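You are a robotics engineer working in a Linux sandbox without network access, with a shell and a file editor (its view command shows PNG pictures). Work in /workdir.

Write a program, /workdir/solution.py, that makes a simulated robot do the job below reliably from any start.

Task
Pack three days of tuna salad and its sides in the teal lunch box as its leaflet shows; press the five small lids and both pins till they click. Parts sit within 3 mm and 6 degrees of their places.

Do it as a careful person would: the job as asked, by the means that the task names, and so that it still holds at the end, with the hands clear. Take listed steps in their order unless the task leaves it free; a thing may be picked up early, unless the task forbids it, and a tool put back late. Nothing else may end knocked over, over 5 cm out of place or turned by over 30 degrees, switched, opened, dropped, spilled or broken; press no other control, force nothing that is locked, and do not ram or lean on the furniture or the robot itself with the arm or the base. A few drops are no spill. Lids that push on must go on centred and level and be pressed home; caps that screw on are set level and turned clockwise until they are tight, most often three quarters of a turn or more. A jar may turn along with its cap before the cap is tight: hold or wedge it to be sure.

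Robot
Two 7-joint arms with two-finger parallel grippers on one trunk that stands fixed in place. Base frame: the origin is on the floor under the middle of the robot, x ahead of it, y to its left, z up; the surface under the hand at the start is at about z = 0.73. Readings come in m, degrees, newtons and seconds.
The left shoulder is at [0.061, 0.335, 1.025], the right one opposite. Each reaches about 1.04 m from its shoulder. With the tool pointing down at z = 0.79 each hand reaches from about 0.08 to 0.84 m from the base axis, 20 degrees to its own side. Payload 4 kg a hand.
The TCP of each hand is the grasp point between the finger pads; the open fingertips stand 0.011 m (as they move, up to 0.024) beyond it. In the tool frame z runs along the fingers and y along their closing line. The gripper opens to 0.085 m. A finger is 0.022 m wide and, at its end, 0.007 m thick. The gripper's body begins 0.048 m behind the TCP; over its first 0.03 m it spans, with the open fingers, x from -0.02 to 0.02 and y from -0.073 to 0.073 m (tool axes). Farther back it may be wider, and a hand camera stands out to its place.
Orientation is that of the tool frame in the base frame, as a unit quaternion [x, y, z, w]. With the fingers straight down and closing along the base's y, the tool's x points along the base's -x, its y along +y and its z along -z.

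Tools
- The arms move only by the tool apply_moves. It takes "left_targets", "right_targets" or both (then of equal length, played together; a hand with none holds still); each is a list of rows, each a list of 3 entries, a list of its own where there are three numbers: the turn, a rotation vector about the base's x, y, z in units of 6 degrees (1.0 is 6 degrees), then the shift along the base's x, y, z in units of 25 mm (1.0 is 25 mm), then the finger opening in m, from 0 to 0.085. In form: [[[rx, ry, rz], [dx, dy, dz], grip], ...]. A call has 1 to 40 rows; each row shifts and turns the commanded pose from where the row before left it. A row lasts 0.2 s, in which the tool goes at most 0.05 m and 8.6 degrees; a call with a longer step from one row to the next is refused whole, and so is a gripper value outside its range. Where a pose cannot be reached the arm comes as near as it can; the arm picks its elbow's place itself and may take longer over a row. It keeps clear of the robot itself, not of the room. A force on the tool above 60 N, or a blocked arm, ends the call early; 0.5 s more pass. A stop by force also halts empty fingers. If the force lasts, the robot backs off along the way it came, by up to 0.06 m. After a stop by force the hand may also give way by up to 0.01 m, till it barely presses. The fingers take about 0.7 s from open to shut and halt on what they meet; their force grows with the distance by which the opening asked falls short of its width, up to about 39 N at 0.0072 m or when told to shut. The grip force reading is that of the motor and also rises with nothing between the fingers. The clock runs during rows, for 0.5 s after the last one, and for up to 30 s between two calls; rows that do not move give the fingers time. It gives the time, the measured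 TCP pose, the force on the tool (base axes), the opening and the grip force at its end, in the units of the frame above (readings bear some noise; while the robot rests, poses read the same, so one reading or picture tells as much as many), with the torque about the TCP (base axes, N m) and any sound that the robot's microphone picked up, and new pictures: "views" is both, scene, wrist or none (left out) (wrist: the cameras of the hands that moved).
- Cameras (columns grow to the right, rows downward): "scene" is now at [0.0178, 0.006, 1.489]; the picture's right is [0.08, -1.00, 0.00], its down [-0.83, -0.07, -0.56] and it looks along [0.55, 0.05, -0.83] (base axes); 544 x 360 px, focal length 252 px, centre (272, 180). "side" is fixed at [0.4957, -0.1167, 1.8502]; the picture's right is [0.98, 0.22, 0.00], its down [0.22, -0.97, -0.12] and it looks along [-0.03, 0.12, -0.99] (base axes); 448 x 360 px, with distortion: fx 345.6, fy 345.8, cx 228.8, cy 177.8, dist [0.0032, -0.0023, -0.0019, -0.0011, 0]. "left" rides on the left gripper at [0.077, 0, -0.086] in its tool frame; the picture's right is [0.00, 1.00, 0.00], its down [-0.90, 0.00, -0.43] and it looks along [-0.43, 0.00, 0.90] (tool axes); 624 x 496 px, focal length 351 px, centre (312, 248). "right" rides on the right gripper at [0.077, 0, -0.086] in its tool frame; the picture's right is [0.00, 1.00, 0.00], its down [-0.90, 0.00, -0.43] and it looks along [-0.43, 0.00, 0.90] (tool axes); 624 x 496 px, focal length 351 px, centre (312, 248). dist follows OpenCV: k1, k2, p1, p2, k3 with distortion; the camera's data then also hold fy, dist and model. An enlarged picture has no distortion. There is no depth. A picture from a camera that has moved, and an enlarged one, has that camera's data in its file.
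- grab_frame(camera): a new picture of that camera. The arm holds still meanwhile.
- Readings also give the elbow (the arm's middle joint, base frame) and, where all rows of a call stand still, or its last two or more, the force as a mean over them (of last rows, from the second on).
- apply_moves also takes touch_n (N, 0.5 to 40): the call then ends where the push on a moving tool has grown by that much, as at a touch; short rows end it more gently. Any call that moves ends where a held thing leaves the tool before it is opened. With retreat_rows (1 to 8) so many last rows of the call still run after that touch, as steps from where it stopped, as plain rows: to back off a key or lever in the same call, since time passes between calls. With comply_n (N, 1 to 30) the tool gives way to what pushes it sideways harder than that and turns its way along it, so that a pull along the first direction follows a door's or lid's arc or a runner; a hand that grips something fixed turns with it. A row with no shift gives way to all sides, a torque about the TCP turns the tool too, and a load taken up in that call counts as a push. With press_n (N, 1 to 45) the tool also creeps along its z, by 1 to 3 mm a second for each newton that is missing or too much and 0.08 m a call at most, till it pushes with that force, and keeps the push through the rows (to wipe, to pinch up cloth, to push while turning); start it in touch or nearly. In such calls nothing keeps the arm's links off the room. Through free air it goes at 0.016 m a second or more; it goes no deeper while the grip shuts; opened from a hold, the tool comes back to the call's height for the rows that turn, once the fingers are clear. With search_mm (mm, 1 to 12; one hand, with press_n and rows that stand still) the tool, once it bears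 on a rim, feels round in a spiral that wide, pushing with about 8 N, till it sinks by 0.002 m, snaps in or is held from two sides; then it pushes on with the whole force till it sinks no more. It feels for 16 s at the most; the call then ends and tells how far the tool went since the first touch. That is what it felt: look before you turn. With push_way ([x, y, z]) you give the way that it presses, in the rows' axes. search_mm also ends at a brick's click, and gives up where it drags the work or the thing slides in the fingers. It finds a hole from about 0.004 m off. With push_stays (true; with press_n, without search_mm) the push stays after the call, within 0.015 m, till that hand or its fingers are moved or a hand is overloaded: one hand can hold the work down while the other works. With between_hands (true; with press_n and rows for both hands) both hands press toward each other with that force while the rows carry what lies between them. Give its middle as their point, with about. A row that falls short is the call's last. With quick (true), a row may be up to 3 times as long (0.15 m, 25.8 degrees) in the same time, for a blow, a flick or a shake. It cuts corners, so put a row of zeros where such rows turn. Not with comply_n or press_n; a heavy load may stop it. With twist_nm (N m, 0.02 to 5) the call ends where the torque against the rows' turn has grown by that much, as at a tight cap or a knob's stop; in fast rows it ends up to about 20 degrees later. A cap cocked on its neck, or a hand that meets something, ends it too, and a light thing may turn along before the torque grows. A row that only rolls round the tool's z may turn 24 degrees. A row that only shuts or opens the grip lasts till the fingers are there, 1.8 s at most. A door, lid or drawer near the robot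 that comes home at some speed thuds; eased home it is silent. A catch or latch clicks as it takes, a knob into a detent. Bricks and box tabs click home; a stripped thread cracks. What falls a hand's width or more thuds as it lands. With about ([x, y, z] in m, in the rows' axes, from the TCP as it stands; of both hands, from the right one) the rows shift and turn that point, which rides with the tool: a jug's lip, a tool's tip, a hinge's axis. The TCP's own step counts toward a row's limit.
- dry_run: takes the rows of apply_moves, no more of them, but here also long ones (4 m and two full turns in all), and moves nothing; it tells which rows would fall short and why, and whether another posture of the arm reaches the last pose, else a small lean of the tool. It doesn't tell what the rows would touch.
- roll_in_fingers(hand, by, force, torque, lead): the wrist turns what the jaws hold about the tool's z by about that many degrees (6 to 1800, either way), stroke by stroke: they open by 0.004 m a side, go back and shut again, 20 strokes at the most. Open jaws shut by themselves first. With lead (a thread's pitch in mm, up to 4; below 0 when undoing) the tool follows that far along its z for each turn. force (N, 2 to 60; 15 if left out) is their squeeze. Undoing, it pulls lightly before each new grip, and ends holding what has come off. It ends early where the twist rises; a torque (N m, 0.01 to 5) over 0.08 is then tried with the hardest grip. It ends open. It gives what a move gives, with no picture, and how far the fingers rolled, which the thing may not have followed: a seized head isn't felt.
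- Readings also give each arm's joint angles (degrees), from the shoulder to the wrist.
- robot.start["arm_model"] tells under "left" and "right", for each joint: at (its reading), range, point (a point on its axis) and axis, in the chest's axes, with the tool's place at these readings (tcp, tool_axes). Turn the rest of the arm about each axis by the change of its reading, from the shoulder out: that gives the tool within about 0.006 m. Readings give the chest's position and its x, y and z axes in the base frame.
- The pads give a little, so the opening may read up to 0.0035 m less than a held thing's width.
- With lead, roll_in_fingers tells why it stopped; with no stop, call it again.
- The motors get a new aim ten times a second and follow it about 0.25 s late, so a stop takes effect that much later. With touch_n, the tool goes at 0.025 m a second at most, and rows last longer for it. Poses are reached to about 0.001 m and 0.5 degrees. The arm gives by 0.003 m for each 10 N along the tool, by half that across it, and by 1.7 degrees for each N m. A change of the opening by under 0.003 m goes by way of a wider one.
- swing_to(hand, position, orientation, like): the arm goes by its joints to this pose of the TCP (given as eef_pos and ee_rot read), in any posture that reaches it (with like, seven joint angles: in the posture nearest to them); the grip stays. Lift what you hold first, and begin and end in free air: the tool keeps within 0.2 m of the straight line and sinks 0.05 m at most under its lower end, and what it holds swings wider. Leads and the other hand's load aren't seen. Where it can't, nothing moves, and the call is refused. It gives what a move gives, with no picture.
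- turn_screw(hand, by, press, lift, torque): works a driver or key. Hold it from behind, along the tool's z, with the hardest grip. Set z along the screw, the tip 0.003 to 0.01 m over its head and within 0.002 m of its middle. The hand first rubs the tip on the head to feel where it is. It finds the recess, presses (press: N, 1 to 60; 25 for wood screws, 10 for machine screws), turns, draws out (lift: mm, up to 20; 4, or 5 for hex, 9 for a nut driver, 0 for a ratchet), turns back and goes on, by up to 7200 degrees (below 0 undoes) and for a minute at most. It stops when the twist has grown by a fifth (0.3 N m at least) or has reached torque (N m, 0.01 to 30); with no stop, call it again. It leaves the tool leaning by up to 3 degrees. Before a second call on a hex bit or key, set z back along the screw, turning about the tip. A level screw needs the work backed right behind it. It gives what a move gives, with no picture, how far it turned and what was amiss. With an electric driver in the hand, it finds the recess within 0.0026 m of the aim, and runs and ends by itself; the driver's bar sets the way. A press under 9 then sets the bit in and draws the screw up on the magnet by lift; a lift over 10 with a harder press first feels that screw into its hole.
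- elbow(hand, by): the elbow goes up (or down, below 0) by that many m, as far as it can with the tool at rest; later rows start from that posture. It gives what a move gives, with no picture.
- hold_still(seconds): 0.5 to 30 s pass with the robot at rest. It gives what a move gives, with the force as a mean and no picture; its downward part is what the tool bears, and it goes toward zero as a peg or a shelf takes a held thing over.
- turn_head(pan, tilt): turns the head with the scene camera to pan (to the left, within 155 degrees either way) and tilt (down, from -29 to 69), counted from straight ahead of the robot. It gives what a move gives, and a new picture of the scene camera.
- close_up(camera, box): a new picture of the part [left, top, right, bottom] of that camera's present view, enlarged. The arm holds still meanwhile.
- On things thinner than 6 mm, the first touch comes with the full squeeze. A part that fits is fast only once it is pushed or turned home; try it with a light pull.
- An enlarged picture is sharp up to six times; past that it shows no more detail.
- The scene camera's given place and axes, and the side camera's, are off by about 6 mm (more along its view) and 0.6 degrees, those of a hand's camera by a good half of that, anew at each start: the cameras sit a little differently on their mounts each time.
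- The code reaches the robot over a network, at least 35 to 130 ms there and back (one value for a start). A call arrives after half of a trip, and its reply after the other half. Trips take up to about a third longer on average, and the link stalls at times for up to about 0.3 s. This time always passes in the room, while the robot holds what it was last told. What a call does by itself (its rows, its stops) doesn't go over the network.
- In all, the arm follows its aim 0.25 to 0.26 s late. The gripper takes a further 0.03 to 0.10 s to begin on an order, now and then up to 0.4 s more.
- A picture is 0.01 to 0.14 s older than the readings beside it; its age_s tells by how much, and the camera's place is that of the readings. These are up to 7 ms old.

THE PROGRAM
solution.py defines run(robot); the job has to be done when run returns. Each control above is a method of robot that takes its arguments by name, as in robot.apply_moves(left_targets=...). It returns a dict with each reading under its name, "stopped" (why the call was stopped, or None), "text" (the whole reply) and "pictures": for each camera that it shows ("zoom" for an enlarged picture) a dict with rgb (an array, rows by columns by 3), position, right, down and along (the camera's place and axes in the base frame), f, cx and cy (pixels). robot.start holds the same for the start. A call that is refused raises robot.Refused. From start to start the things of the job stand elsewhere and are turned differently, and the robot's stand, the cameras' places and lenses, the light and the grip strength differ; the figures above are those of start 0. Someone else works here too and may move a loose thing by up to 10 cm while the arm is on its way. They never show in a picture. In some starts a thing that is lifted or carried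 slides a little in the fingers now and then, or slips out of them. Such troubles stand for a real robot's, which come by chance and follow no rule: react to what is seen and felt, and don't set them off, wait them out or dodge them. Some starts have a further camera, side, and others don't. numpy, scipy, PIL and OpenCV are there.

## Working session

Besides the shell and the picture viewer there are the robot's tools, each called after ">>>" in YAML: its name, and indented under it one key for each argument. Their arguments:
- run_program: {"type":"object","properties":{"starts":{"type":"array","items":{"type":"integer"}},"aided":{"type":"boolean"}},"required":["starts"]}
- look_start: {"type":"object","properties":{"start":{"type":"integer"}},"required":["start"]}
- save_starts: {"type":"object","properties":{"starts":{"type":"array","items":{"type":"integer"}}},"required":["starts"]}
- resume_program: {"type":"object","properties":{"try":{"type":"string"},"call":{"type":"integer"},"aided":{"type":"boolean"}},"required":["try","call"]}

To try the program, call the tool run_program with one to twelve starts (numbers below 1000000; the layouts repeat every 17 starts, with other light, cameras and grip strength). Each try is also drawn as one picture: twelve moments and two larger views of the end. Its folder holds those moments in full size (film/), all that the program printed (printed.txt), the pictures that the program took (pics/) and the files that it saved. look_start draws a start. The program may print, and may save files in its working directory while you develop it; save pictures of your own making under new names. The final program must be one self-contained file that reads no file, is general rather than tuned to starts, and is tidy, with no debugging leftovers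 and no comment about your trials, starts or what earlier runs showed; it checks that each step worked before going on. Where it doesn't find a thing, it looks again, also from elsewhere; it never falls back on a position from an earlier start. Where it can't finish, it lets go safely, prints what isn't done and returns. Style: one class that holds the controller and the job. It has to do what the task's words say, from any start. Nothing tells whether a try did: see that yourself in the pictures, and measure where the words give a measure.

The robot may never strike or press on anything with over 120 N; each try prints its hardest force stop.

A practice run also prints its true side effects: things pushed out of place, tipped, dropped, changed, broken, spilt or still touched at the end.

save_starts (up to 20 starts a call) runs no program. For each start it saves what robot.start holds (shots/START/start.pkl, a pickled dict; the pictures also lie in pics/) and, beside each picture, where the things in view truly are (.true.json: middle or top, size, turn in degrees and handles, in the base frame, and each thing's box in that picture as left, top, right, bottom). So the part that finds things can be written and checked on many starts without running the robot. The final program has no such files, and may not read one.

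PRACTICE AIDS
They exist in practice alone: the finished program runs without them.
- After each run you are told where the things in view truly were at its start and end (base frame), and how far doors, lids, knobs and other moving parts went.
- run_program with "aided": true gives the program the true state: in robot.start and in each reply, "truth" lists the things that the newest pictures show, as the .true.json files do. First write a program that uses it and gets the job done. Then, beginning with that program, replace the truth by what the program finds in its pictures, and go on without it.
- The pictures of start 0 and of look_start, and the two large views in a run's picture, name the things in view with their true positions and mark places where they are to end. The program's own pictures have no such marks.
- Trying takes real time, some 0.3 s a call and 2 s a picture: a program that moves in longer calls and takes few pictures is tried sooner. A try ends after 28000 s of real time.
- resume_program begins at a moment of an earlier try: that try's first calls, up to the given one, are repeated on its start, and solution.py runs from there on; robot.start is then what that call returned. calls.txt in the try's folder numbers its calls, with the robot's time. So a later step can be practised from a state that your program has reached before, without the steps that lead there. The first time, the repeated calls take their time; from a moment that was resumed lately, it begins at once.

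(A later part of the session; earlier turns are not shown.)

```bash
cd /workdir; cat dev/mk.sh; wc -l dev/p*.py dev/debug.py dev/drops.py; cat dev/p1_shapes.py
```

```text
#!/bin/bash
# mk.sh [debug files...]  -> /workdir/solution.py
cd /workdir/dev; cat p1_shapes.py p2_vision.py p3_job.py "$@" > ../solution.py; python3 -m pyflakes ../solution.py 2>/dev/null; python3 -c "import ast;ast.parse(open('/workdir/solution.py').read())"
  427 dev/p1_shapes.py
  306 dev/p2_vision.py
  587 dev/p3_job.py
   99 dev/debug.py
   19 dev/drops.py
 1438 total
"""Packs the tuna salad lunch box, step by step as its leaflet shows.

The hand cameras survey the table and are calibrated on the way. Each part is found by its colours, measured by
fitting its outline, and looked at again before it is gripped, while it is held and after it is put down.
Poses are 4 x 4 matrices in metres; the parts' own measures are given in millimetres.
"""
from itertools import combinations, islice, product
from types import SimpleNamespace

import cv2
import numpy as np
from numpy.linalg import inv, norm
from scipy.linalg import eigvalsh
from scipy.optimize import least_squares
from scipy.spatial import KDTree
from scipy.spatial.transform import Rotation

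MM = 0.001
UP = np.array([0.0, 0.0, 1.0])


# ---------------------------------------------------------------------------------------------------- geometry

def turn(axis, degrees):
    return Rotation.from_euler(axis, degrees, degrees=True).as_matrix()


def frame(place=(0, 0, 0), axes=np.eye(3)):
    pose = np.eye(4)
    pose[:3, :3], pose[:3, 3] = axes, place
    return pose


def nudge(six):
    return frame(six[:3], Rotation.from_rotvec(six[3:]).as_matrix())


def carry(pose, points):
    return points @ pose[:3, :3].T + pose[:3, 3]


def raised(pose, by):
    return frame(UP * by) @ pose


def apart(one, other):
    """The distance and the angle in degrees between two poses."""
    return norm(one[:3, 3] - other[:3, 3]), np.degrees(Rotation.from_matrix(one[:3, :3] @ other[:3, :3].T).magnitude())


def angle_between(one, other):
    return np.degrees(np.arctan2(norm(np.cross(one, other)), np.dot(one, other)))


def tilt(pose):
    return angle_between(pose[:3, 2], UP)


def block(xs, ys, zs):
    """The corners of a block."""
    return np.array([[x, y, z] for x in xs for y in ys for z in zs]) * MM


def outline(z, half_x, half_y=None, radius=0.2, at=(0, 0)):
    """The corners of a level rectangle with rounded corners, or of a circle if only one half size is given."""
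    if half_y is None:
        half_y = radius = half_x
    angle = np.radians(np.arange(3.75, 360, 7.5))
    ring = np.column_stack([np.cos(angle), np.sin(angle)])
    flat = np.sign(ring) * (np.array([half_x, half_y]) - radius) + ring * radius + at
    return np.column_stack([flat, np.full(len(flat), z)]) * MM


def evenly(corners, count):
    """Evenly spaced points around a closed polygon, and the side on which each lies."""
    loop = np.vstack([corners, corners[:1]])
    along = np.r_[0, np.cumsum(norm(np.diff(loop, axis=0), axis=1))]
    at = (np.arange(count(along[-1])) + 0.5) * along[-1] / count(along[-1])
    return np.column_stack([np.interp(at, along, column) for column in loop.T]), np.searchsorted(along, at) - 1


def dots(*measures, **more):
    """Points every 2.5 mm around an outline."""
    return evenly(outline(*measures, **more), lambda length: int(length / 0.0025) + 4)[0]


def slab(bottom, top, half_x, half_y, edge):
    """The corners of a block with rounded edges, or of such a cylinder if half_y is None."""
    levels = [(bottom, edge), (bottom + 0.3 * edge, 0.3 * edge), (bottom + edge, 0),
              (top - edge, 0), (top - 0.3 * edge, 0.3 * edge), (top, edge)]
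    return np.vstack([outline(z, half_x - inset, half_y and half_y - inset, edge - inset + 0.05)
                      for z, inset in levels])


# ------------------------------------------------------------------------------------------------------- parts

# Bounds of hue, saturation, brightness and grain, in pictures balanced on the grey strips of the fingers.
COLOURS = {
    "teal": ((172, 0.20, 0.10, 0), (197, 1, 2, 9)),
    "dark teal": ((172, 0.20, 0.05, 0), (197, 1, 0.5, 9)),
    "mint": ((115, 0.10, 0.30, 0), (160, 0.45, 2, 9)),
    "blue": ((200, 0.25, 0.35, 0), (222, 1, 2, 9)),
    "white": ((0, 0, 0.75, 0), (360, 0.16, 2, 9)),
    "grey": ((0, 0, 0.35, 0), (360, 0.16, 2, 9)),
    "black": ((0, 0, 0, 0), (360, 0.3, 0.42, 9)),
    "wood": ((26, 0.28, 0.25, 0), (39, 0.62, 1.1, 9)),
    "cracker": ((28, 0.35, 0.50, 0), (45, 0.9, 2, 9)),
    "orange": ((15, 0.35, 0.65, 0), (29, 1, 2, 9)),
    "red": ((-14, 0.25, 0.45, 0), (10, 1, 2, 9)),
    "tuna": ((5, 0.15, 0.40, 0.35), (50, 0.45, 2, 9)),
    "mustard": ((38, 0.30, 0.55, 0), (56, 1, 2, 9)),
    "mayonnaise": ((0, 0, 0.75, 0), (360, 0.29, 2, 9)),
    "celery": ((68, 0.17, 0.35, 0), (100, 0.8, 2, 9)),
    "onion": ((-55, 0.12, 0.30, 0), (-20, 0.8, 2, 9)),
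}
# How the colour differs inside an edge from outside it; with None any difference counts.
BLUER, LIGHTER, DARKER = (0, 0, 1), (0.33, 0.33, 0.33), (-0.33, -0.33, -0.33)


def kind(size, edges, marks, width, depth, count=1, hollow=False, clicks=False, heart=0, stands=True,
         grip_places=((0, 0),), pitches=(0, 10, 20, 33, 45, -10, -20)):
    """A kind of part. Its frame stands in the middle of its underside, with y along its length.

    size: half sizes and height, with None for the second half size of a round part. edges: convex pieces whose
    silhouettes show. marks: (colour, weight, points) that tell it from other things. It is gripped across x, where
    it is `width` thick, with the fingertips `depth` under its top. A part that can roll on its side has a `heart`:
    the height on its axis at which its colour then shows.
    """
    half_x, half_y, height = size
    body = [dots(z, half_x, half_y) for z in (0, height / 2, height)]
    if not hollow:
        body += [dots(height, half_x * share, half_y and half_y * share) for share in (0.3, 0.65)]
    radius = np.hypot(half_x, half_y or 0) * MM
    return SimpleNamespace(
        edges=edges, marks=marks, body=np.vstack(body), count=count, clicks=clicks, stands=stands, hollow=hollow,
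        round=half_y is None, radius=radius, large=radius > 0.1, height=height * MM, heart=heart * MM,
        width=width * MM, depth=depth * MM, grip_places=grip_places, pitches=pitches)


def cup(colour, rim, base, height, filling, level, depth, count=1):
    shell = np.vstack([outline(height, rim), outline(height - 6.5, rim), outline(0, base)])
    content = np.vstack([outline(level, filling), outline(1, base - 0.9)])
    disc = np.vstack([dots(level, filling * share) for share in (0.2, 0.45, 0.7)])
    return kind((rim, None, height), [(shell, BLUER), (outline(level, filling), None), (content, None)],
                [(colour, 1, disc), (colour, -1, dots(level, rim + 8))],
                width=2 * rim, depth=depth, count=count, heart=0.45 * height)


def small_lid(colour, rim, window, count):
    marks = [(colour, 0.7, dots(9, (rim + window) / 2)), (colour, -0.5, dots(9, rim + 6)),
             ("grey", 0.3, dots(9, window - 5)), (colour, -0.5, dots(9, window - 5))]
    return kind((rim, None, 10), [(slab(0, 10, rim, None, 1.2), None), (outline(8.8, window), None)], marks,
                width=2 * rim, depth=8, count=count, clicks=True)


def ears(z, hole):
    return [(outline(z, radius, at=(0, y)), None) for y in (-EAR, EAR) for radius in (10.6, hole)]


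def tray(colour, height, hole, rings, ring, inside):
    edges = [(outline(height, 70.1, 100.0), None), (outline(height, 68.1, 98.0), None), *ears(height, hole)]
    edges += [(outline(10.3, ring, at=at), None) for at in rings]
    marks = [(colour, 0.5, dots(height, 68, 98)), (colour, -0.5, dots(height, 80, 110)), *inside]
    shape = kind((70, 100, height), edges, marks, width=2.7, depth=25, hollow=True, grip_places=[(69, 0), (-69, 0)])
    shape.body = np.vstack([shape.body, dots(height, 68, 98), *[dots(height, 10.6, at=(0, y)) for y in (-EAR, EAR)]])
    return shape


def box_lid():
    edges = [(slab(0, 9.5, 73.8, 103.9, 0.3), None), (slab(14, 32, 6.9, 39.4, 1.3), None), *ears(13.5, 6.3)]
    marks = [("teal", 0.5, dots(12, 68, 98)), ("mint", 0.5, dots(31, 3, 35)), ("teal", -0.5, dots(12, 82, 112))]
    shape = kind((74, 104, 13), edges, marks, width=14.2, depth=15)
    shape.body, shape.height = np.vstack([shape.body, dots(32.5, 7, 39)]), 32.5 * MM
    return shape


def pin():
    head = np.vstack([outline(60.8, 7.85), outline(73.1, 7.85), outline(75, 5.5)])
    edges = [(head, DARKER), (outline(75, 5.5), LIGHTER), (slab(0, 58, 3.5, None, 1), None)]
    marks = [("black", 1, np.vstack([dots(68, 2), dots(68, 4.5)])), ("black", -1, dots(68, 17)),
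             ("black", -0.5, dots(35, 7))]
    shape = kind((8, None, 75), edges, marks, width=15.9, depth=13, count=2, clicks=True, heart=68, stands=False)
    shape.body = np.vstack([dots(60, 8), dots(75, 8), dots(75, 4), *[dots(z, 3.5) for z in range(0, 60, 10)]])
    return shape


def ice_pack(width, height, **grip):
    marks = [("blue", 1, dots(height - 1.5, width / 2 - 5, 69)), ("blue", -1, dots(height - 1.5, width / 2 + 9, 85))]
    return kind((width / 2, 75, height), [(slab(0, height, width / 2, 74.7, 4.2), (-0.5, 0, 0.5))], marks, width, **grip)


def crackers(width, height, **grip):
    ends = np.vstack([dots(height, 10, 10, at=(0, y)) for y in (-33, 33)])
    edges = [(slab(0, height, width / 2 - 0.2, 49.7, 0.3), None), (outline(height, width / 2 + 0.2, 16), BLUER)]
    marks = [("white", 0.5, dots(height, 10, 10)), ("white", -0.5, dots(height, width / 2 + 10, 26)),
             ("cracker", 0.5, ends), ("white", -0.5, ends)]
    return kind((width / 2, 50, height), edges, marks, width, **grip)


def divider(width, height, **grip):
    half = width / 2
    edges = [(outline(height, half, 66.6), BLUER), (slab(0, height, half, 66.6, 0.1), None),
             *[(block([0.6 - half, half - 0.6], [end * 66.5, end * 66.6], [height]), BLUER) for end in (-1, 1)]]
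    marks = [("white", 1, dots(height, 0.75 * half - 0.8, 64)), ("white", -1, dots(height, half + 8.5, 72))]
    return kind((half, 66.6, height), edges, marks, width, count=2, stands=False, **grip)


def upended(shape, width):
    """A round part that stands on its head."""
    flip = frame(UP * shape.height, turn("y", 180))
    edges = [(carry(flip, points), contrast) for points, contrast in shape.edges]
    return SimpleNamespace(**{**vars(shape), "edges": edges, "width": width * MM, "heart": 0, "clicks": False})


EAR = 109.1
TUB_RINGS = [(-23.8, y) for y in (62.9, 0, -62.9)]
POT_RINGS = {"mustard": (-31, 66), "mayonnaise": (31, 66), "onion": (-31, -66), "celery": (31, -66)}
KINDS = {
    "box": tray("teal", 57.3, 5.1, TUB_RINGS, 26.2,
                [("dark teal", 0.5, dots(20, 35, 60)), ("mint", -1, dots(30, 3, 30))]),
    "tier": tray("mint", 46.5, 6.2, POT_RINGS.values(), 16.8, [("mint", 0.5, dots(20, 35, 60))]),
    "box lid": box_lid(),
    "ice pack": ice_pack(24, 43.5, depth=18, grip_places=[(0, y) for y in (0, 35, -35, 55, -55)]),
    "crackers": crackers(31.8, 37, depth=10, grip_places=[(0, y) for y in (0, 40, -40)]),
    "divider": divider(3, 38.5, depth=14),
    "pin": pin(),
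    "orange lid": small_lid("orange", 29.5, 23.4, count=3),
    "red lid": small_lid("red", 20.6, 14.5, count=2),
    "tub": cup("tuna", 26.9, 23.3, 41, 25.2, 33.3, 17, count=3),
    **{name: cup(name, 17.8, 14.3, 34.5, 15.9, 27.3, 14) for name in POT_RINGS},
}
# What parts are like after a fall: long ones on their sides, where they are gripped near an end, round ones upended.
NEAR_AN_END = dict(grip_places=[(0, 42), (0, -42)], pitches=(0,))
FALLEN = {
    "ice pack": ice_pack(43.5, 24, depth=18, **NEAR_AN_END),
    "crackers": crackers(37, 31.8, depth=14, **NEAR_AN_END),
    "divider": divider(38.5, 3, depth=2.4, **NEAR_AN_END),
    **{name: upended(KINDS[name], width)
       for name, width in {"orange lid": 59, "red lid": 41.2, "tub": 50, **dict.fromkeys(POT_RINGS, 32)}.items()},
}


def step(name, on, place, entry, yaw=0, push=0):
    """A step of the leaflet: a part goes to this place on another.

    Its last `entry` mm are a close fit, and it may be pressed home with `push` newtons.
    """
    seat = frame(np.multiply(place, MM), turn("z", yaw))
    return SimpleNamespace(name=name, on=on, seat=seat, entry=entry * MM, push=push)


STEPS = [
    step("ice pack", "box", (37.5, 0, 5), 9),
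    *[step("tub", "box", (*ring, 5), 6) for ring in TUB_RINGS],
    *[step("orange lid", "tub", (0, 0, 35), 7, push=16) for _ in TUB_RINGS],
    step("tier", "box", (0, 0, 52), 7, push=10),
    *[step(name, "tier", (*POT_RINGS[name], 6), 5) for name in ("mustard", "mayonnaise")],
    *[step("red lid", name, (0, 0, 28.5), 7, push=16) for name in ("mustard", "mayonnaise")],
    *[step(name, "tier", (*POT_RINGS[name], 6), 5) for name in ("onion", "celery")],
    *[step("divider", "tier", (0, y, 6), 41, yaw=90, push=10) for y in (33, -33)],
    step("crackers", "tier", (0, 0, 6), 5, yaw=90),
    step("box lid", "tier", (0, 0, 41), 7, push=10),
    *[step("pin", "box", (0, y, 44), 63, push=22) for y in (EAR, -EAR)],
]


def inside(thing, points, margin):
    """Which of the points lie in the block around a thing."""
    local = carry(inv(thing.pose), points)
    return np.all((local > thing.shape.body.min(axis=0) - margin) & (local < thing.shape.body.max(axis=0) + margin), -1)


def solid(thing):
    return carry(thing.pose, thing.shape.body)


def upper_middle(shape, pose):
    return frame(carry(pose, UP * 0.75 * shape.height))


def levelled(shape, pose, floors):
    """The pose stood upright, and on one of the floors, as far as it is within the error of measuring."""
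    underside = shape.body[shape.body[:, 2] == 0] @ pose[2, :3]
    if tilt(pose) > 6 or shape.stands and np.ptp(underside) > 0.004:
        return pose
    axes = turn("z", np.degrees(np.arctan2(pose[1, 0], pose[0, 0])))
    pose = upper_middle(shape, pose) @ frame(-UP * 0.75 * shape.height, axes)
    drop = min((floor - pose[2, 3] for floor in floors), key=abs, default=0)
    return raised(pose, drop) if shape.stands and abs(drop) < 0.0025 else pose


def facing_like(goal, pose):
    """The goal or, since every part looks the same from both ends, its half turn: whichever is nearer to the pose."""
    return goal if goal[:2, 0] @ pose[:2, 0] > 0 else goal @ frame(axes=turn("z", 180))


def misfit(shape, pose, goal):
    """How far a part is from a goal: the distance of its middle, and its angle apart from its own symmetry."""
    distance = norm(carry(pose, UP * shape.height / 2) - carry(goal, UP * shape.height / 2))
    if shape.round:
        return distance, angle_between(pose[:3, 2], goal[:3, 2])
    return distance, apart(pose, facing_like(goal, pose))[1]


# ------------------------------------------------------------------------------------------------------- robot

HANDS = ("left", "right")
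SHOULDERS = {"left": np.array([0.061, 0.335, 1.025]), "right": np.array([0.061, -0.335, 1.025])}
UPPER_ARM, FOREARM, WRIST, REACH = 0.42, 0.314, 0.31, 0.715
WIDEST = 0.085
FLAT = np.diag([1.0, -1.0, -1.0])
MOUNT = frame((0.077, 0, -0.086), turn("y", -25.47) @ turn("z", 90))
FLOORS = (0.730, 0.742)
# The middle and the half sizes of the area that is searched.
TABLE = (0.56, 0.12), (0.36, 0.66)
# Places, headings and pitches from which the right hand surveys its half of the table; the left hand mirrors them.
SURVEY = [(0.55, -0.45, -90, 0), (0.35, -0.35, -90, 15), (0.65, -0.30, 0, 15), (0.65, -0.05, 0, 15),
          (0.50, -0.30, 45, 0), (0.50, -0.25, 45, 30), (0.35, -0.10, 90, 15), (0.55, -0.05, 90, 30)]
MIDLINE, SURVEY_HEIGHT = 0.075, 1.02
MEETING = (0.45, 0.0, 0.96)


def tool_axes(heading, pitch=0.0):
    """Fingers down, the camera on the side that `heading` points to; pitch leans the fingertips that way."""
    return turn("z", heading) @ turn("y", -pitch) @ FLAT


def heading_and_lean(axes):
    x, y, z, w = Rotation.from_matrix(axes @ FLAT).as_quat()
    heading = (np.degrees(2 * np.arctan2(z, w)) + 180) % 360 - 180
    return heading, Rotation.from_matrix(turn("z", -heading) @ axes @ FLAT).as_rotvec()


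def way(here, heading, goal, pace):
    """Poses along the straight line to the goal; the heading turns from the given one without passing 180 degrees."""
    lean, (goal_heading, goal_lean) = heading_and_lean(here[:3, :3])[1], heading_and_lean(goal[:3, :3])
    shift, swing = (goal - here)[:3, 3], np.hypot(goal_heading - heading, np.degrees(norm(goal_lean - lean)))
    return [frame(here[:3, 3] + share * shift, turn("z", heading + share * (goal_heading - heading))
                  @ Rotation.from_rotvec(lean + share * (goal_lean - lean)).as_matrix() @ FLAT)
            for share in np.linspace(0, 1, int(max(norm(shift) / pace, swing / 8)) + 2)]


def meeting(hand, facing):
    """Where a tool stands to pass a part over: square to the other one, or facing it with the fingers crossed."""
    roll = np.sign(SHOULDERS[hand][1]) * (-90 if facing else -45)
    return frame(MEETING, turn("x", roll) @ FLAT @ turn("z", 45 * facing))


def fingertip(opening):
    """How far the fingertips stand beyond the TCP."""
    return np.sqrt(0.05715 ** 2 - (0.0376 - (WIDEST - opening) / 2) ** 2) - 0.0322


def pad_edges(opening):
    """The grey strips and dark faces of the two pads, in the tool frame."""
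    pieces, half = [], opening / MM / 2
    for side in (-1, 1):
        face = [side * half, side * (half + 1.7)]
        pieces.append((block([10.8], [face[1], side * (half + 6.9)], [-26, 8.8]), LIGHTER))
        pieces.append((np.vstack([block([-10.8, 10.8], face, [-26, 7.3]), block([-9.7, 9.7], face, [9.9]),
                                  block([-7.1, 7.1], face, [11])]), DARKER))
    return pieces


def hand_pieces(opening):
    """Convex pieces that cover what the hand's camera sees of the gripper, in the tool frame."""
    half, tip = opening / MM / 2, fingertip(opening) / MM
    pieces = [block([-20, 20], [-40, 40], [-51, -80])]
    for side in (-1, 1):
        pieces.append(block([-12, 12], side * np.array([half, half + 8]), [tip + 1, tip - 38]))
        pieces.append(block([-9, 9], side * np.array([half, half + 15]), [tip - 6, tip - 45]))
        pieces.append(np.vstack([block([-15, 15], side * np.array([half + 3, half + 20]), [tip - 36]),
                                 block([-20, 20], side * np.array([min(half + 0.5, 0.93 * half + 0.5), half + 36]), [tip - 50]),
                                 block([-20, 20], side * np.array([15, 73]), [-65])]))
    return pieces


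def hand_blocks(width, opening):
    """The gripper as it closes from `opening` to `width`: from x, to x, from y, to y (mirrored) and front z, in mm."""
    inner, half, tip = width / MM / 2, opening / MM / 2, fingertip(width) / MM
    return [(-11, 11, inner, half + 7, tip), (-8, 8, inner, half + 13.5, tip - 6.5),
            (-18, 18, inner, half + 33, tip - 40), (-20, 20, -73, 73, -48), (-40, 40, -45, 45, -72),
            (-55, 102, -45, 45, -85)]


def clearance(tool, blocks, points):
    """The least gap between the points and a gripper that comes in along its z.

    A gap ahead of the fingers counts threefold, since touch guards that direction.
    """
    x, y, z = carry(inv(tool), points).T / MM
    return MM * min(np.max([x0 - x, x - x1, y0 - abs(y), abs(y) - y1, 3 * (z - front)], axis=0).min(initial=99)
                    for x0, x1, y0, y1, front in blocks)


def grips_on(shape, lying):
    """The tool's poses in a part's frame; a lying part also takes slanted grips that can stand it up."""
    grips, slants = [], (60, 84, 105, 120, -33, -45, -84, -105, -120) * lying
    for pitch in shape.pitches + slants:
        spare = shape.clicks * 0.0055 * np.sin(np.radians(min(abs(pitch), abs(84 - abs(pitch)))))
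        for heading, (x, y) in product((90,) if shape.round else (90, -90), shape.grip_places):
            axes, place = tool_axes(heading, pitch), np.array([x * MM, y * MM, shape.height - shape.depth / 2])
            grips.append(frame(place - axes[:, 2] * (fingertip(shape.width) - shape.depth / 2 + spare), axes))
    return grips


def within_reach(hand, tool):
    """The pose, drawn level toward the shoulder as far as the arm's length needs."""
    line = tool[:3, 3] - WRIST * tool[:3, 2] - SHOULDERS[hand]
    excess = max(0.0, 1 - np.sqrt(REACH ** 2 - line[2] ** 2) / norm(line[:2]))
    return frame(-excess * line * (1, 1, 0)) @ tool


def strain(hand, tool):
    """How awkward a tool pose is for an arm with its elbow up: 0 is easy, and at about 1 its joints run out."""
    line = tool[:3, 3] - WRIST * tool[:3, 2] - SHOULDERS[hand]
    span = norm(line)
    if not 0.28 < span < 0.727:
        return 2.0
    heading, bearing = heading_and_lean(tool[:3, :3])[0], np.degrees(np.arctan2(line[1], line[0]))
    line, above = line / span, UP - line * line[2] / span ** 2
    ahead = (span ** 2 + FOREARM ** 2 - UPPER_ARM ** 2) / (2 * span)
    forearm = line * ahead - above / norm(above) * np.sqrt(FOREARM ** 2 - ahead ** 2)
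    bend = angle_between(forearm, tool[:3, 2])
    roll = angle_between(forearm - tool[:3, 2] * (forearm @ tool[:3, 2]), tool[:3, 0])
    return max(0.0, (span - 0.685) / 0.04, (roll - 70) / 65, (35 - bend) / 20, (bend - 95) / 15,
               (abs(heading) - 140) / 25, (abs(heading - bearing) - 130) / 25)
```

```bash
cd /workdir; cat dev/p2_vision.py
```

```text
# ------------------------------------------------------------------------------------------------------ vision

def project(view, points):
    seen = (points - view.pose[:3, 3]) @ view.pose[:3, :3]
    return view.centre + view.f * seen[..., :2] / np.maximum(seen[..., 2:], 0.01)


def blot_out(view, pieces):
    """A copy of the view in which whatever lies behind these convex pieces counts as unseen."""
    clear = view.clear.copy()
    for points in pieces:
        cv2.fillConvexPoly(clear, cv2.convexHull(project(view, points).round().astype(np.int32)), 0)
    return SimpleNamespace(**{**vars(view), "clear": clear})


def balanced(rgb, gains):
    """The picture with its colours balanced; an overexposed channel counts as bright as the brightest."""
    image = rgb * gains
    return np.where(rgb > 240, image.max(axis=2, keepdims=True), image)


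def colour_map(view, colour):
    """1 where the view shows that colour, else 0."""
    if not view.maps:
        grey = view.image.mean(axis=2)
        coarse = cv2.GaussianBlur(grey, (0, 0), 2)
        grain = 10 * abs(cv2.GaussianBlur(grey, (0, 0), 0.7) - coarse) / (coarse + 10)
        hsv = cv2.cvtColor(cv2.GaussianBlur(view.image, (0, 0), 0.8) / 255, cv2.COLOR_RGB2HSV)
        view.maps["hsv"] = np.int16(np.dstack([hsv, cv2.GaussianBlur(grain, (0, 0), 2)]) * 50)
    if colour not in view.maps:
        low, high = np.array(COLOURS[colour]) * 50.0
        view.maps[colour] = 1 & np.bitwise_or(*(cv2.inRange(view.maps["hsv"], low + lap, high + lap)
                                                for lap in (0, np.array([360 * 50, 0, 0, 0]))))
    return view.maps[colour]


def likeness(views, shape, pose):
    """How well the colours in the views suit that part at that pose, up to 1."""
    total = 0.0
    for colour, weight, points in shape.marks:
        hits = seen = 0
        for view in views:
            at = project(view, carry(pose, points)).astype(np.float32)[None]
            clear = cv2.remap(view.clear, at, None, cv2.INTER_NEAREST)
            hits += np.count_nonzero(clear * cv2.remap(colour_map(view, colour), at, None, cv2.INTER_NEAREST))
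            seen += np.count_nonzero(clear)
        total += weight * hits / (seen + 1.0)
    return total


def edge_profiles(view, points, contrast, pivot, step):
    """Edge strength across each stretch of a convex piece's silhouette, and how a move of the piece shifts it."""
    hull = points[cv2.convexHull(project(view, points).astype(np.float32), returnPoints=False)[:, 0]]
    spots, side = evenly(hull, lambda length: 4 * max(int(length / 0.004), 10))
    corners = project(view, hull)
    normal = (np.roll(corners, -1, axis=0) - corners)[side, ::-1] * [1, -1]
    normal /= norm(normal, axis=1, keepdims=True) + 1e-9
    at, depth = project(view, spots), np.maximum((spots - view.pose[:3, 3]) @ view.pose[:3, 2], 0.01)
    pitch = max(0.6, step * view.f / depth.mean())
    grid = (at[:, None] + normal[:, None] * pitch * np.arange(-16.5, 17)[:, None]).astype(np.float32)
    seen = cv2.remap(view.clear, grid[:, 14:20].copy(), None, cv2.INTER_NEAREST).reshape(-1, 24).all(axis=1)
    colour = cv2.remap(view.image, grid, None, cv2.INTER_LINEAR, borderMode=cv2.BORDER_REPLICATE)
    colour = colour.reshape(-1, 4, 34, 3).mean(axis=1)
    drop = (colour[:, :-3] + colour[:, 1:-2] - colour[:, 2:-1] - colour[:, 3:]) / 2
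    edge = norm(drop, axis=2) / 1.73 if contrast is None else np.maximum(drop @ np.float32(contrast), 0)
    slope = np.column_stack([normal * view.f, -np.sum(normal * (at - view.centre), axis=1)]) / depth[:, None]
    slope = slope @ view.pose[:3, :3].T / pitch
    lever = np.hstack([slope, np.cross(spots - pivot, slope)]).reshape(-1, 4, 6).mean(axis=1)
    return edge[seen], lever[seen]


def fit_edges(views, edges, pose, spread, about, steps=(0.8, 0.4, 0.25, 0.25), strict=False):
    """Moves a part till its silhouettes lie on the edges in the views; gives its pose and the share of them found.

    spread says how far it may be off, in mm and degrees, along and around the axes of the pose `about`.
    A strict share also counts the level direction that is worst fixed, so that matching sides alone don't do.
    """
    basis = np.kron(np.eye(2), about[:3, :3]) * np.r_[np.multiply(spread[:3], MM), np.radians(spread[3:])]
    pivot, total, chance = about[:3, 3].copy(), np.zeros(6), np.random.default_rng(0)
    for step in steps:
        found = [edge_profiles(view, carry(pose, points), contrast, pivot, step * MM)
                 for view in views for points, contrast in edges]
        if sum(len(edge) for edge, _ in found) < 12:
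            return pose, 0.0
        edge, lever = np.vstack([edge for edge, _ in found]), np.vstack([lever for _, lever in found]) @ basis
        rows, before, middle, after = np.arange(len(edge)), edge[:, :-2], edge[:, 1:-1], edge[:, 2:]
        peak = (middle > before) & (middle >= after)
        place = np.arange(-14, 15) + peak * (after - before) / (2 * np.maximum(2 * middle - after - before, 1e-6))
        strength = (peak * middle ** 2 / (middle ** 2 + 16)).astype(np.float32)
        move = np.zeros(6)
        if step > 0.3:
            table = np.pad(cv2.GaussianBlur(strength, (0, 1), 1.2), ((0, 0), (1, 1)))
            reach = np.minimum(1, 4 / np.sqrt(np.mean(lever ** 2, axis=0) + 1e-9))
            for share in (1, 0.4):
                tries = move + np.vstack([np.zeros(6), chance.normal(size=(800, 6))]) * reach * share
                columns = np.clip(np.float32(tries) @ np.float32(lever.T) + 15.5, 0, 30).astype(np.int32)
                move = tries[np.argmax(table[rows, columns].mean(axis=1) - 0.002 * np.sum((tries + total) ** 2, 1))]
        for tolerance in (2.5, 2.0, 1.5, 1.5):
            miss = place - (lever @ move)[:, None]
            weight = strength * np.exp(-0.5 * (miss / tolerance) ** 2)
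            best = weight.argmax(axis=1)
            miss, weight = miss[rows, best], weight[rows, best]
            move = move + np.linalg.solve(lever.T @ (lever * weight[:, None]) / 4 + np.eye(6),
                                          lever.T @ (weight * miss) / 4 - total - move)
        total += move
        pose = frame(pivot) @ nudge(basis @ move) @ frame(-pivot) @ pose
        pivot += (basis @ move)[:3]
    share, level = weight.mean(), lever[:, :2]
    prior = 0.005 * np.sum(level ** 2) * np.eye(2)
    worst = eigvalsh(level.T @ (level * weight[:, None]) + prior * share, level.T @ level + prior)[0]
    return pose, min(share, worst + 0.1) if strict else share


def cross_rays(one, pixels, other, other_pixels):
    """For matched pixels of two views: by how much their rays miss each other, where, and the size of a pixel there."""
    rays = [np.column_stack([(at - view.centre) / view.f, np.ones(len(at))]) @ view.pose[:3, :3].T
            for view, at in ((one, pixels), (other, other_pixels))]
    base, normal = other.pose[:3, 3] - one.pose[:3, 3], np.cross(*rays)
    size = np.sum(normal ** 2, axis=1) + 1e-12
    far, other_far = (np.sum(np.cross(base, ray) * normal, axis=1) / size for ray in rays[::-1])
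    return (normal @ base / np.sqrt(size), one.pose[:3, 3] + rays[0] * far[:, None],
            np.hypot(far / one.f, other_far / other.f))


def match_features(views):
    sift = cv2.SIFT_create(contrastThreshold=0.012, enable_precise_upscale=True)
    features = []
    for view in views:
        keys, looks = sift.detectAndCompute(cv2.cvtColor(view.rgb, cv2.COLOR_RGB2GRAY),
                                            cv2.erode(view.clear, np.ones((41, 41))))
        small = [index for index, key in enumerate(keys) if key.size < 14]
        if len(small) > 2:
            features.append((view, np.array([keys[index].pt for index in small]), looks[small]))
    matches = []
    for (one, pixels, looks), (other, other_pixels, other_looks) in combinations(features, 2):
        pairs = [(best.queryIdx, best.trainIdx) for best, second in cv2.BFMatcher().knnMatch(looks, other_looks, k=2)
                 if best.distance < 0.75 * second.distance]
        if pairs:
            here, there = pixels[[pair[0] for pair in pairs]], other_pixels[[pair[1] for pair in pairs]]
            miss, spot, _ = cross_rays(one, here, other, there)
            good = (abs(miss) < 0.01) & (spot[:, 2] > 0.65) & (spot[:, 2] < 1.0)
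            if good.sum() > 2:
                matches.append((one, here[good], other, there[good]))
    return matches


def grid_over(middle, half, cell=0.002):
    return SimpleNamespace(corner=np.subtract(middle[:2], half), cell=cell,
                           size=tuple(int(2 * side / cell) for side in np.broadcast_to(half, 2)))


def paint(mask, grid, points, value):
    """Fills the cells under the convex hull of the points."""
    cells = np.int32((points[:, :2] - grid.corner) / grid.cell)[:, ::-1].copy()
    cv2.fillConvexPoly(mask, cv2.convexHull(cells), value)


def cell_places(grid, chosen, z):
    return np.column_stack([grid.corner + grid.cell * np.argwhere(chosen), np.broadcast_to(z, grid.size)[chosen]])


def passing_height(grid, points, tools, riding):
    """The height at which the tool, with these points riding on it, gets over the points along these poses."""
    def cells(places):
        return tuple(np.clip((places[:, :2] - grid.corner) / grid.cell, 0, np.subtract(grid.size, 1)).astype(int).T)

    tops = np.full(grid.size, FLOORS[1] + 0.04, np.float32)
    np.maximum.at(tops, cells(points), points[:, 2])
    tops = cv2.dilate(tops, cv2.getStructuringElement(cv2.MORPH_ELLIPSE, (21, 21)))
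    return 0.015 + max(np.max(tops[cells(carry(tool, riding))] - riding @ tool[2, :3]) for tool in tools)


def flatten(view, image, grid, z):
    """The image as it would lie on the level plane at height z, cell by cell of the grid."""
    axes = view.pose[:3, :3].T
    lens = np.array([[view.f, 0, view.centre[0]], [0, view.f, view.centre[1]], [0, 0, 1]])
    plane = np.column_stack([axes[:, 1] * grid.cell, axes[:, 0] * grid.cell,
                             axes @ (np.r_[grid.corner, z] - view.pose[:3, 3])])
    return cv2.warpPerspective(image, lens @ plane, grid.size[::-1], flags=cv2.INTER_LINEAR | cv2.WARP_INVERSE_MAP)


def colour_layer(views, colour, grid, z):
    """For each cell at height z, the share of the views that show that colour there."""
    shown = sum(flatten(view, 15 * colour_map(view, colour) * view.clear, grid, z) / np.float32(15) for view in views)
    return shown / (sum(flatten(view, view.clear, grid, z) for view in views) + np.float32(0.4))


def colour_peaks(views, shape, area, floors):
    """Upright poses on these floor heights at which the colours suit the part, best first."""
    thin = min(np.ptp(shape.body, axis=0)) < 0.005
    grid = grid_over(*area, cell=0.004 if shape.radius > 0.04 and not thin else 0.002)
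    layers, reach = {}, int((shape.radius + 0.02) / grid.cell)
    best, best_yaw, best_floor = (np.zeros(grid.size, np.float32) for _ in range(3))
    for yaw in [0] if shape.round else np.arange(-90, 90, 3 if thin else 6):
        for floor in floors:
            kernels = {}
            for colour, weight, points in shape.marks:
                layer = colour, round(floor + points[0, 2], 3)
                if layer not in layers:
                    layers[layer] = colour_layer(views, colour, grid, layer[1])
                kernel = kernels.setdefault(layer, np.zeros((2 * reach + 1, 2 * reach + 1), np.float32))
                cells = np.rint((points @ turn("z", yaw).T)[:, :2] / grid.cell).astype(int) + reach
                np.add.at(kernel, tuple(cells.T), weight / len(points))
            score = sum(cv2.filter2D(layers[layer], -1, kernel, borderType=cv2.BORDER_CONSTANT)
                        for layer, kernel in kernels.items())
            best_yaw[score > best], best_floor[score > best] = yaw, floor
            best = np.maximum(best, score)
    while best.max() > 0.15:
        cell = np.unravel_index(best.argmax(), best.shape)
        pose = frame([*(grid.corner + grid.cell * np.array(cell)), best_floor[cell]], turn("z", best_yaw[cell]))
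        yield pose
        paint(best, grid, carry(pose, shape.body + np.sign(shape.body) * 0.012), 0)


def laid_down(shape, place, heading):
    """The pose of a part that lies on its side with its heart over `place` and its top toward `heading`."""
    return frame(place + UP * 0.9 * shape.radius, turn("z", heading) @ turn("y", 84)) @ frame(-UP * shape.heart)


def showing(views, place):
    """The views in which a place is in the picture and not hidden."""
    return [view for view in views
            if cv2.remap(view.clear, np.float32(project(view, place))[None, None], None, cv2.INTER_NEAREST).any()]


def best_fit(views, shape, guesses, spread, steps=(0.8, 0.4, 0.25, 0.25)):
    return max((fit_edges(views, shape.edges, pose, spread, upper_middle(shape, pose), steps, shape.stands)
                for pose in guesses), key=lambda fit: fit[1])


def measure(views, shape, rough, floors, upset):
    """The pose of a part whose colours show around `rough`, and how sure that is, up to 1.

    It may stand or lie on its side and, if it was upset, also lean on something.
    """
    shown = carry(rough, UP * shape.marks[0][2][0, 2])
    views = [view for view in views if np.all(abs(project(view, shown) - view.centre) < 1.1 * view.f)]
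    guesses = [raised(rough, floor - rough[2, 3]) @ frame(axes=turn("z", yaw)) for yaw in (0, 180)[:1 + shape.hollow]
               for floor in sorted(floors, key=lambda floor: abs(floor - rough[2, 3]))[:3]]
    spread = (4, 4, 4, 10, 10, 0) if shape.round else (4, 4, 4, 2, 2, 3)
    fits = [best_fit(views, shape, guesses, spread)]
    fits.append(best_fit(views, shape, [fits[0][0]], spread, (0.5, 0.31, 0.25)))
    awry = [rough @ frame(axes=turn("z", yaw)) for yaw in range(0, 180, 180 if shape.round or shape.large else 15)]
    if shape.heart:
        awry += [laid_down(shape, np.r_[shown[:2], floor], heading) for heading in range(0, 360, 30)
                 for floor in sorted(floors, key=lambda floor: abs(floor + shape.radius - shown[2]))[:2]]
    if upset:
        awry += [frame(shown, rough[:3, :3] @ turn("z", toward) @ turn("y", lean) @ turn("z", -toward))
                 @ frame(rough[:3, 3] - shown) for lean in (12, 30, 55) for toward in range(0, 360, 45)]
    if max(sure for _, sure in fits) < 0.6 + 0.15 * upset:
        pose = best_fit(views, shape, awry, (5, 5, 5, 8, 8, 10), (0.8, 0.5))[0]
        fits.append(best_fit(views, shape, [pose], (3, 3, 3, 4, 4, 4), (0.5, 0.31, 0.25, 0.25)))
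    return max(fits, key=lambda fit: fit[1])


def calibrate(views):
    """For each hand, how its camera truly sits on the mount and the gains that balance its colours.

    Matched features must lie on rays that meet, and the finger pads must show where the gripper has them.
    """
    matches, pads, gains = match_features(views), {}, {}

    def errors(guess, scale):
        mounts = dict(zip(HANDS, map(nudge, guess.reshape(2, 6))))
        for view in views:
            view.pose = view.tool @ MOUNT @ mounts[view.hand]
        misses = np.concatenate([miss / pixel for miss, _, pixel in (cross_rays(*match) for match in matches)])
        return np.concatenate([2 * scale * np.sign(misses) * np.sqrt(np.log1p((misses / scale) ** 2)),
                               guess * np.tile(np.repeat([250, 150], 3), 2),
                               *[carry(MOUNT @ mounts[hand], place) / 0.0001 for hand, place in pads.items()]])

    guess = least_squares(errors, np.zeros(12), x_scale=1e-3, args=[1.5]).x
    for hand, mount in zip(HANDS, guess.reshape(2, 6)):
        own = [view for view in views if view.hand == hand]
        mean = SimpleNamespace(image=np.float32(np.mean([view.rgb for view in own], axis=0)), f=own[0].f,
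                               centre=own[0].centre, clear=np.ones_like(own[0].clear), pose=MOUNT @ nudge(mount))
        pose = fit_edges([mean], pad_edges(own[0].opening), np.eye(4), (3, 3, 4, 0.2, 0.2, 0.2), np.eye(4),
                         (0.6, 0.31, 0.15, 0.15))[0]
        pads[hand] = (inv(mean.pose) @ pose)[:3, 3]
        columns, rows = np.rint(project(mean, carry(pose, block([10.8], [-47, 47], range(-20, 1, 5))))).astype(int).T
        gains[hand] = np.float32(128 / mean.image[rows, columns].mean(axis=0))
    guess = least_squares(errors, guess, x_scale=1e-3, args=[0.4]).x
    return dict(zip(HANDS, map(nudge, guess.reshape(2, 6)))), gains


def relief(views, grid, heights):
    """Points at which the fine detail of at least three views agrees: the edges of whatever stands on the table."""
    details = []
    for view in views:
        light = np.log(view.image.mean(axis=2) + 15)
        detail = cv2.GaussianBlur(light, (0, 0), 1) - cv2.GaussianBlur(light, (0, 0), 3)
        detail /= np.sqrt(cv2.GaussianBlur(detail ** 2, (0, 0), 3) + 0.012 ** 2)
        clear = cv2.erode(view.clear, np.ones((9, 9)))
        details.append(np.float32(np.dstack([detail * clear, clear])))
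    best, top = np.zeros(grid.size, np.float32), np.zeros(grid.size)
    for z in heights:
        total = squares = count = 0
        for view, detail in zip(views, details):
            flat, seen = cv2.split(flatten(view, detail, grid, z))
            total, squares, count = total + flat, squares + flat * flat, count + seen
        agreement = cv2.blur((total * total - squares) / (count * (count - 1) + 2), (5, 5)) * (count > 2.5)
        top[agreement > best] = z
        best = np.maximum(best, agreement)
    return cell_places(grid, best > 0.4, top)
```

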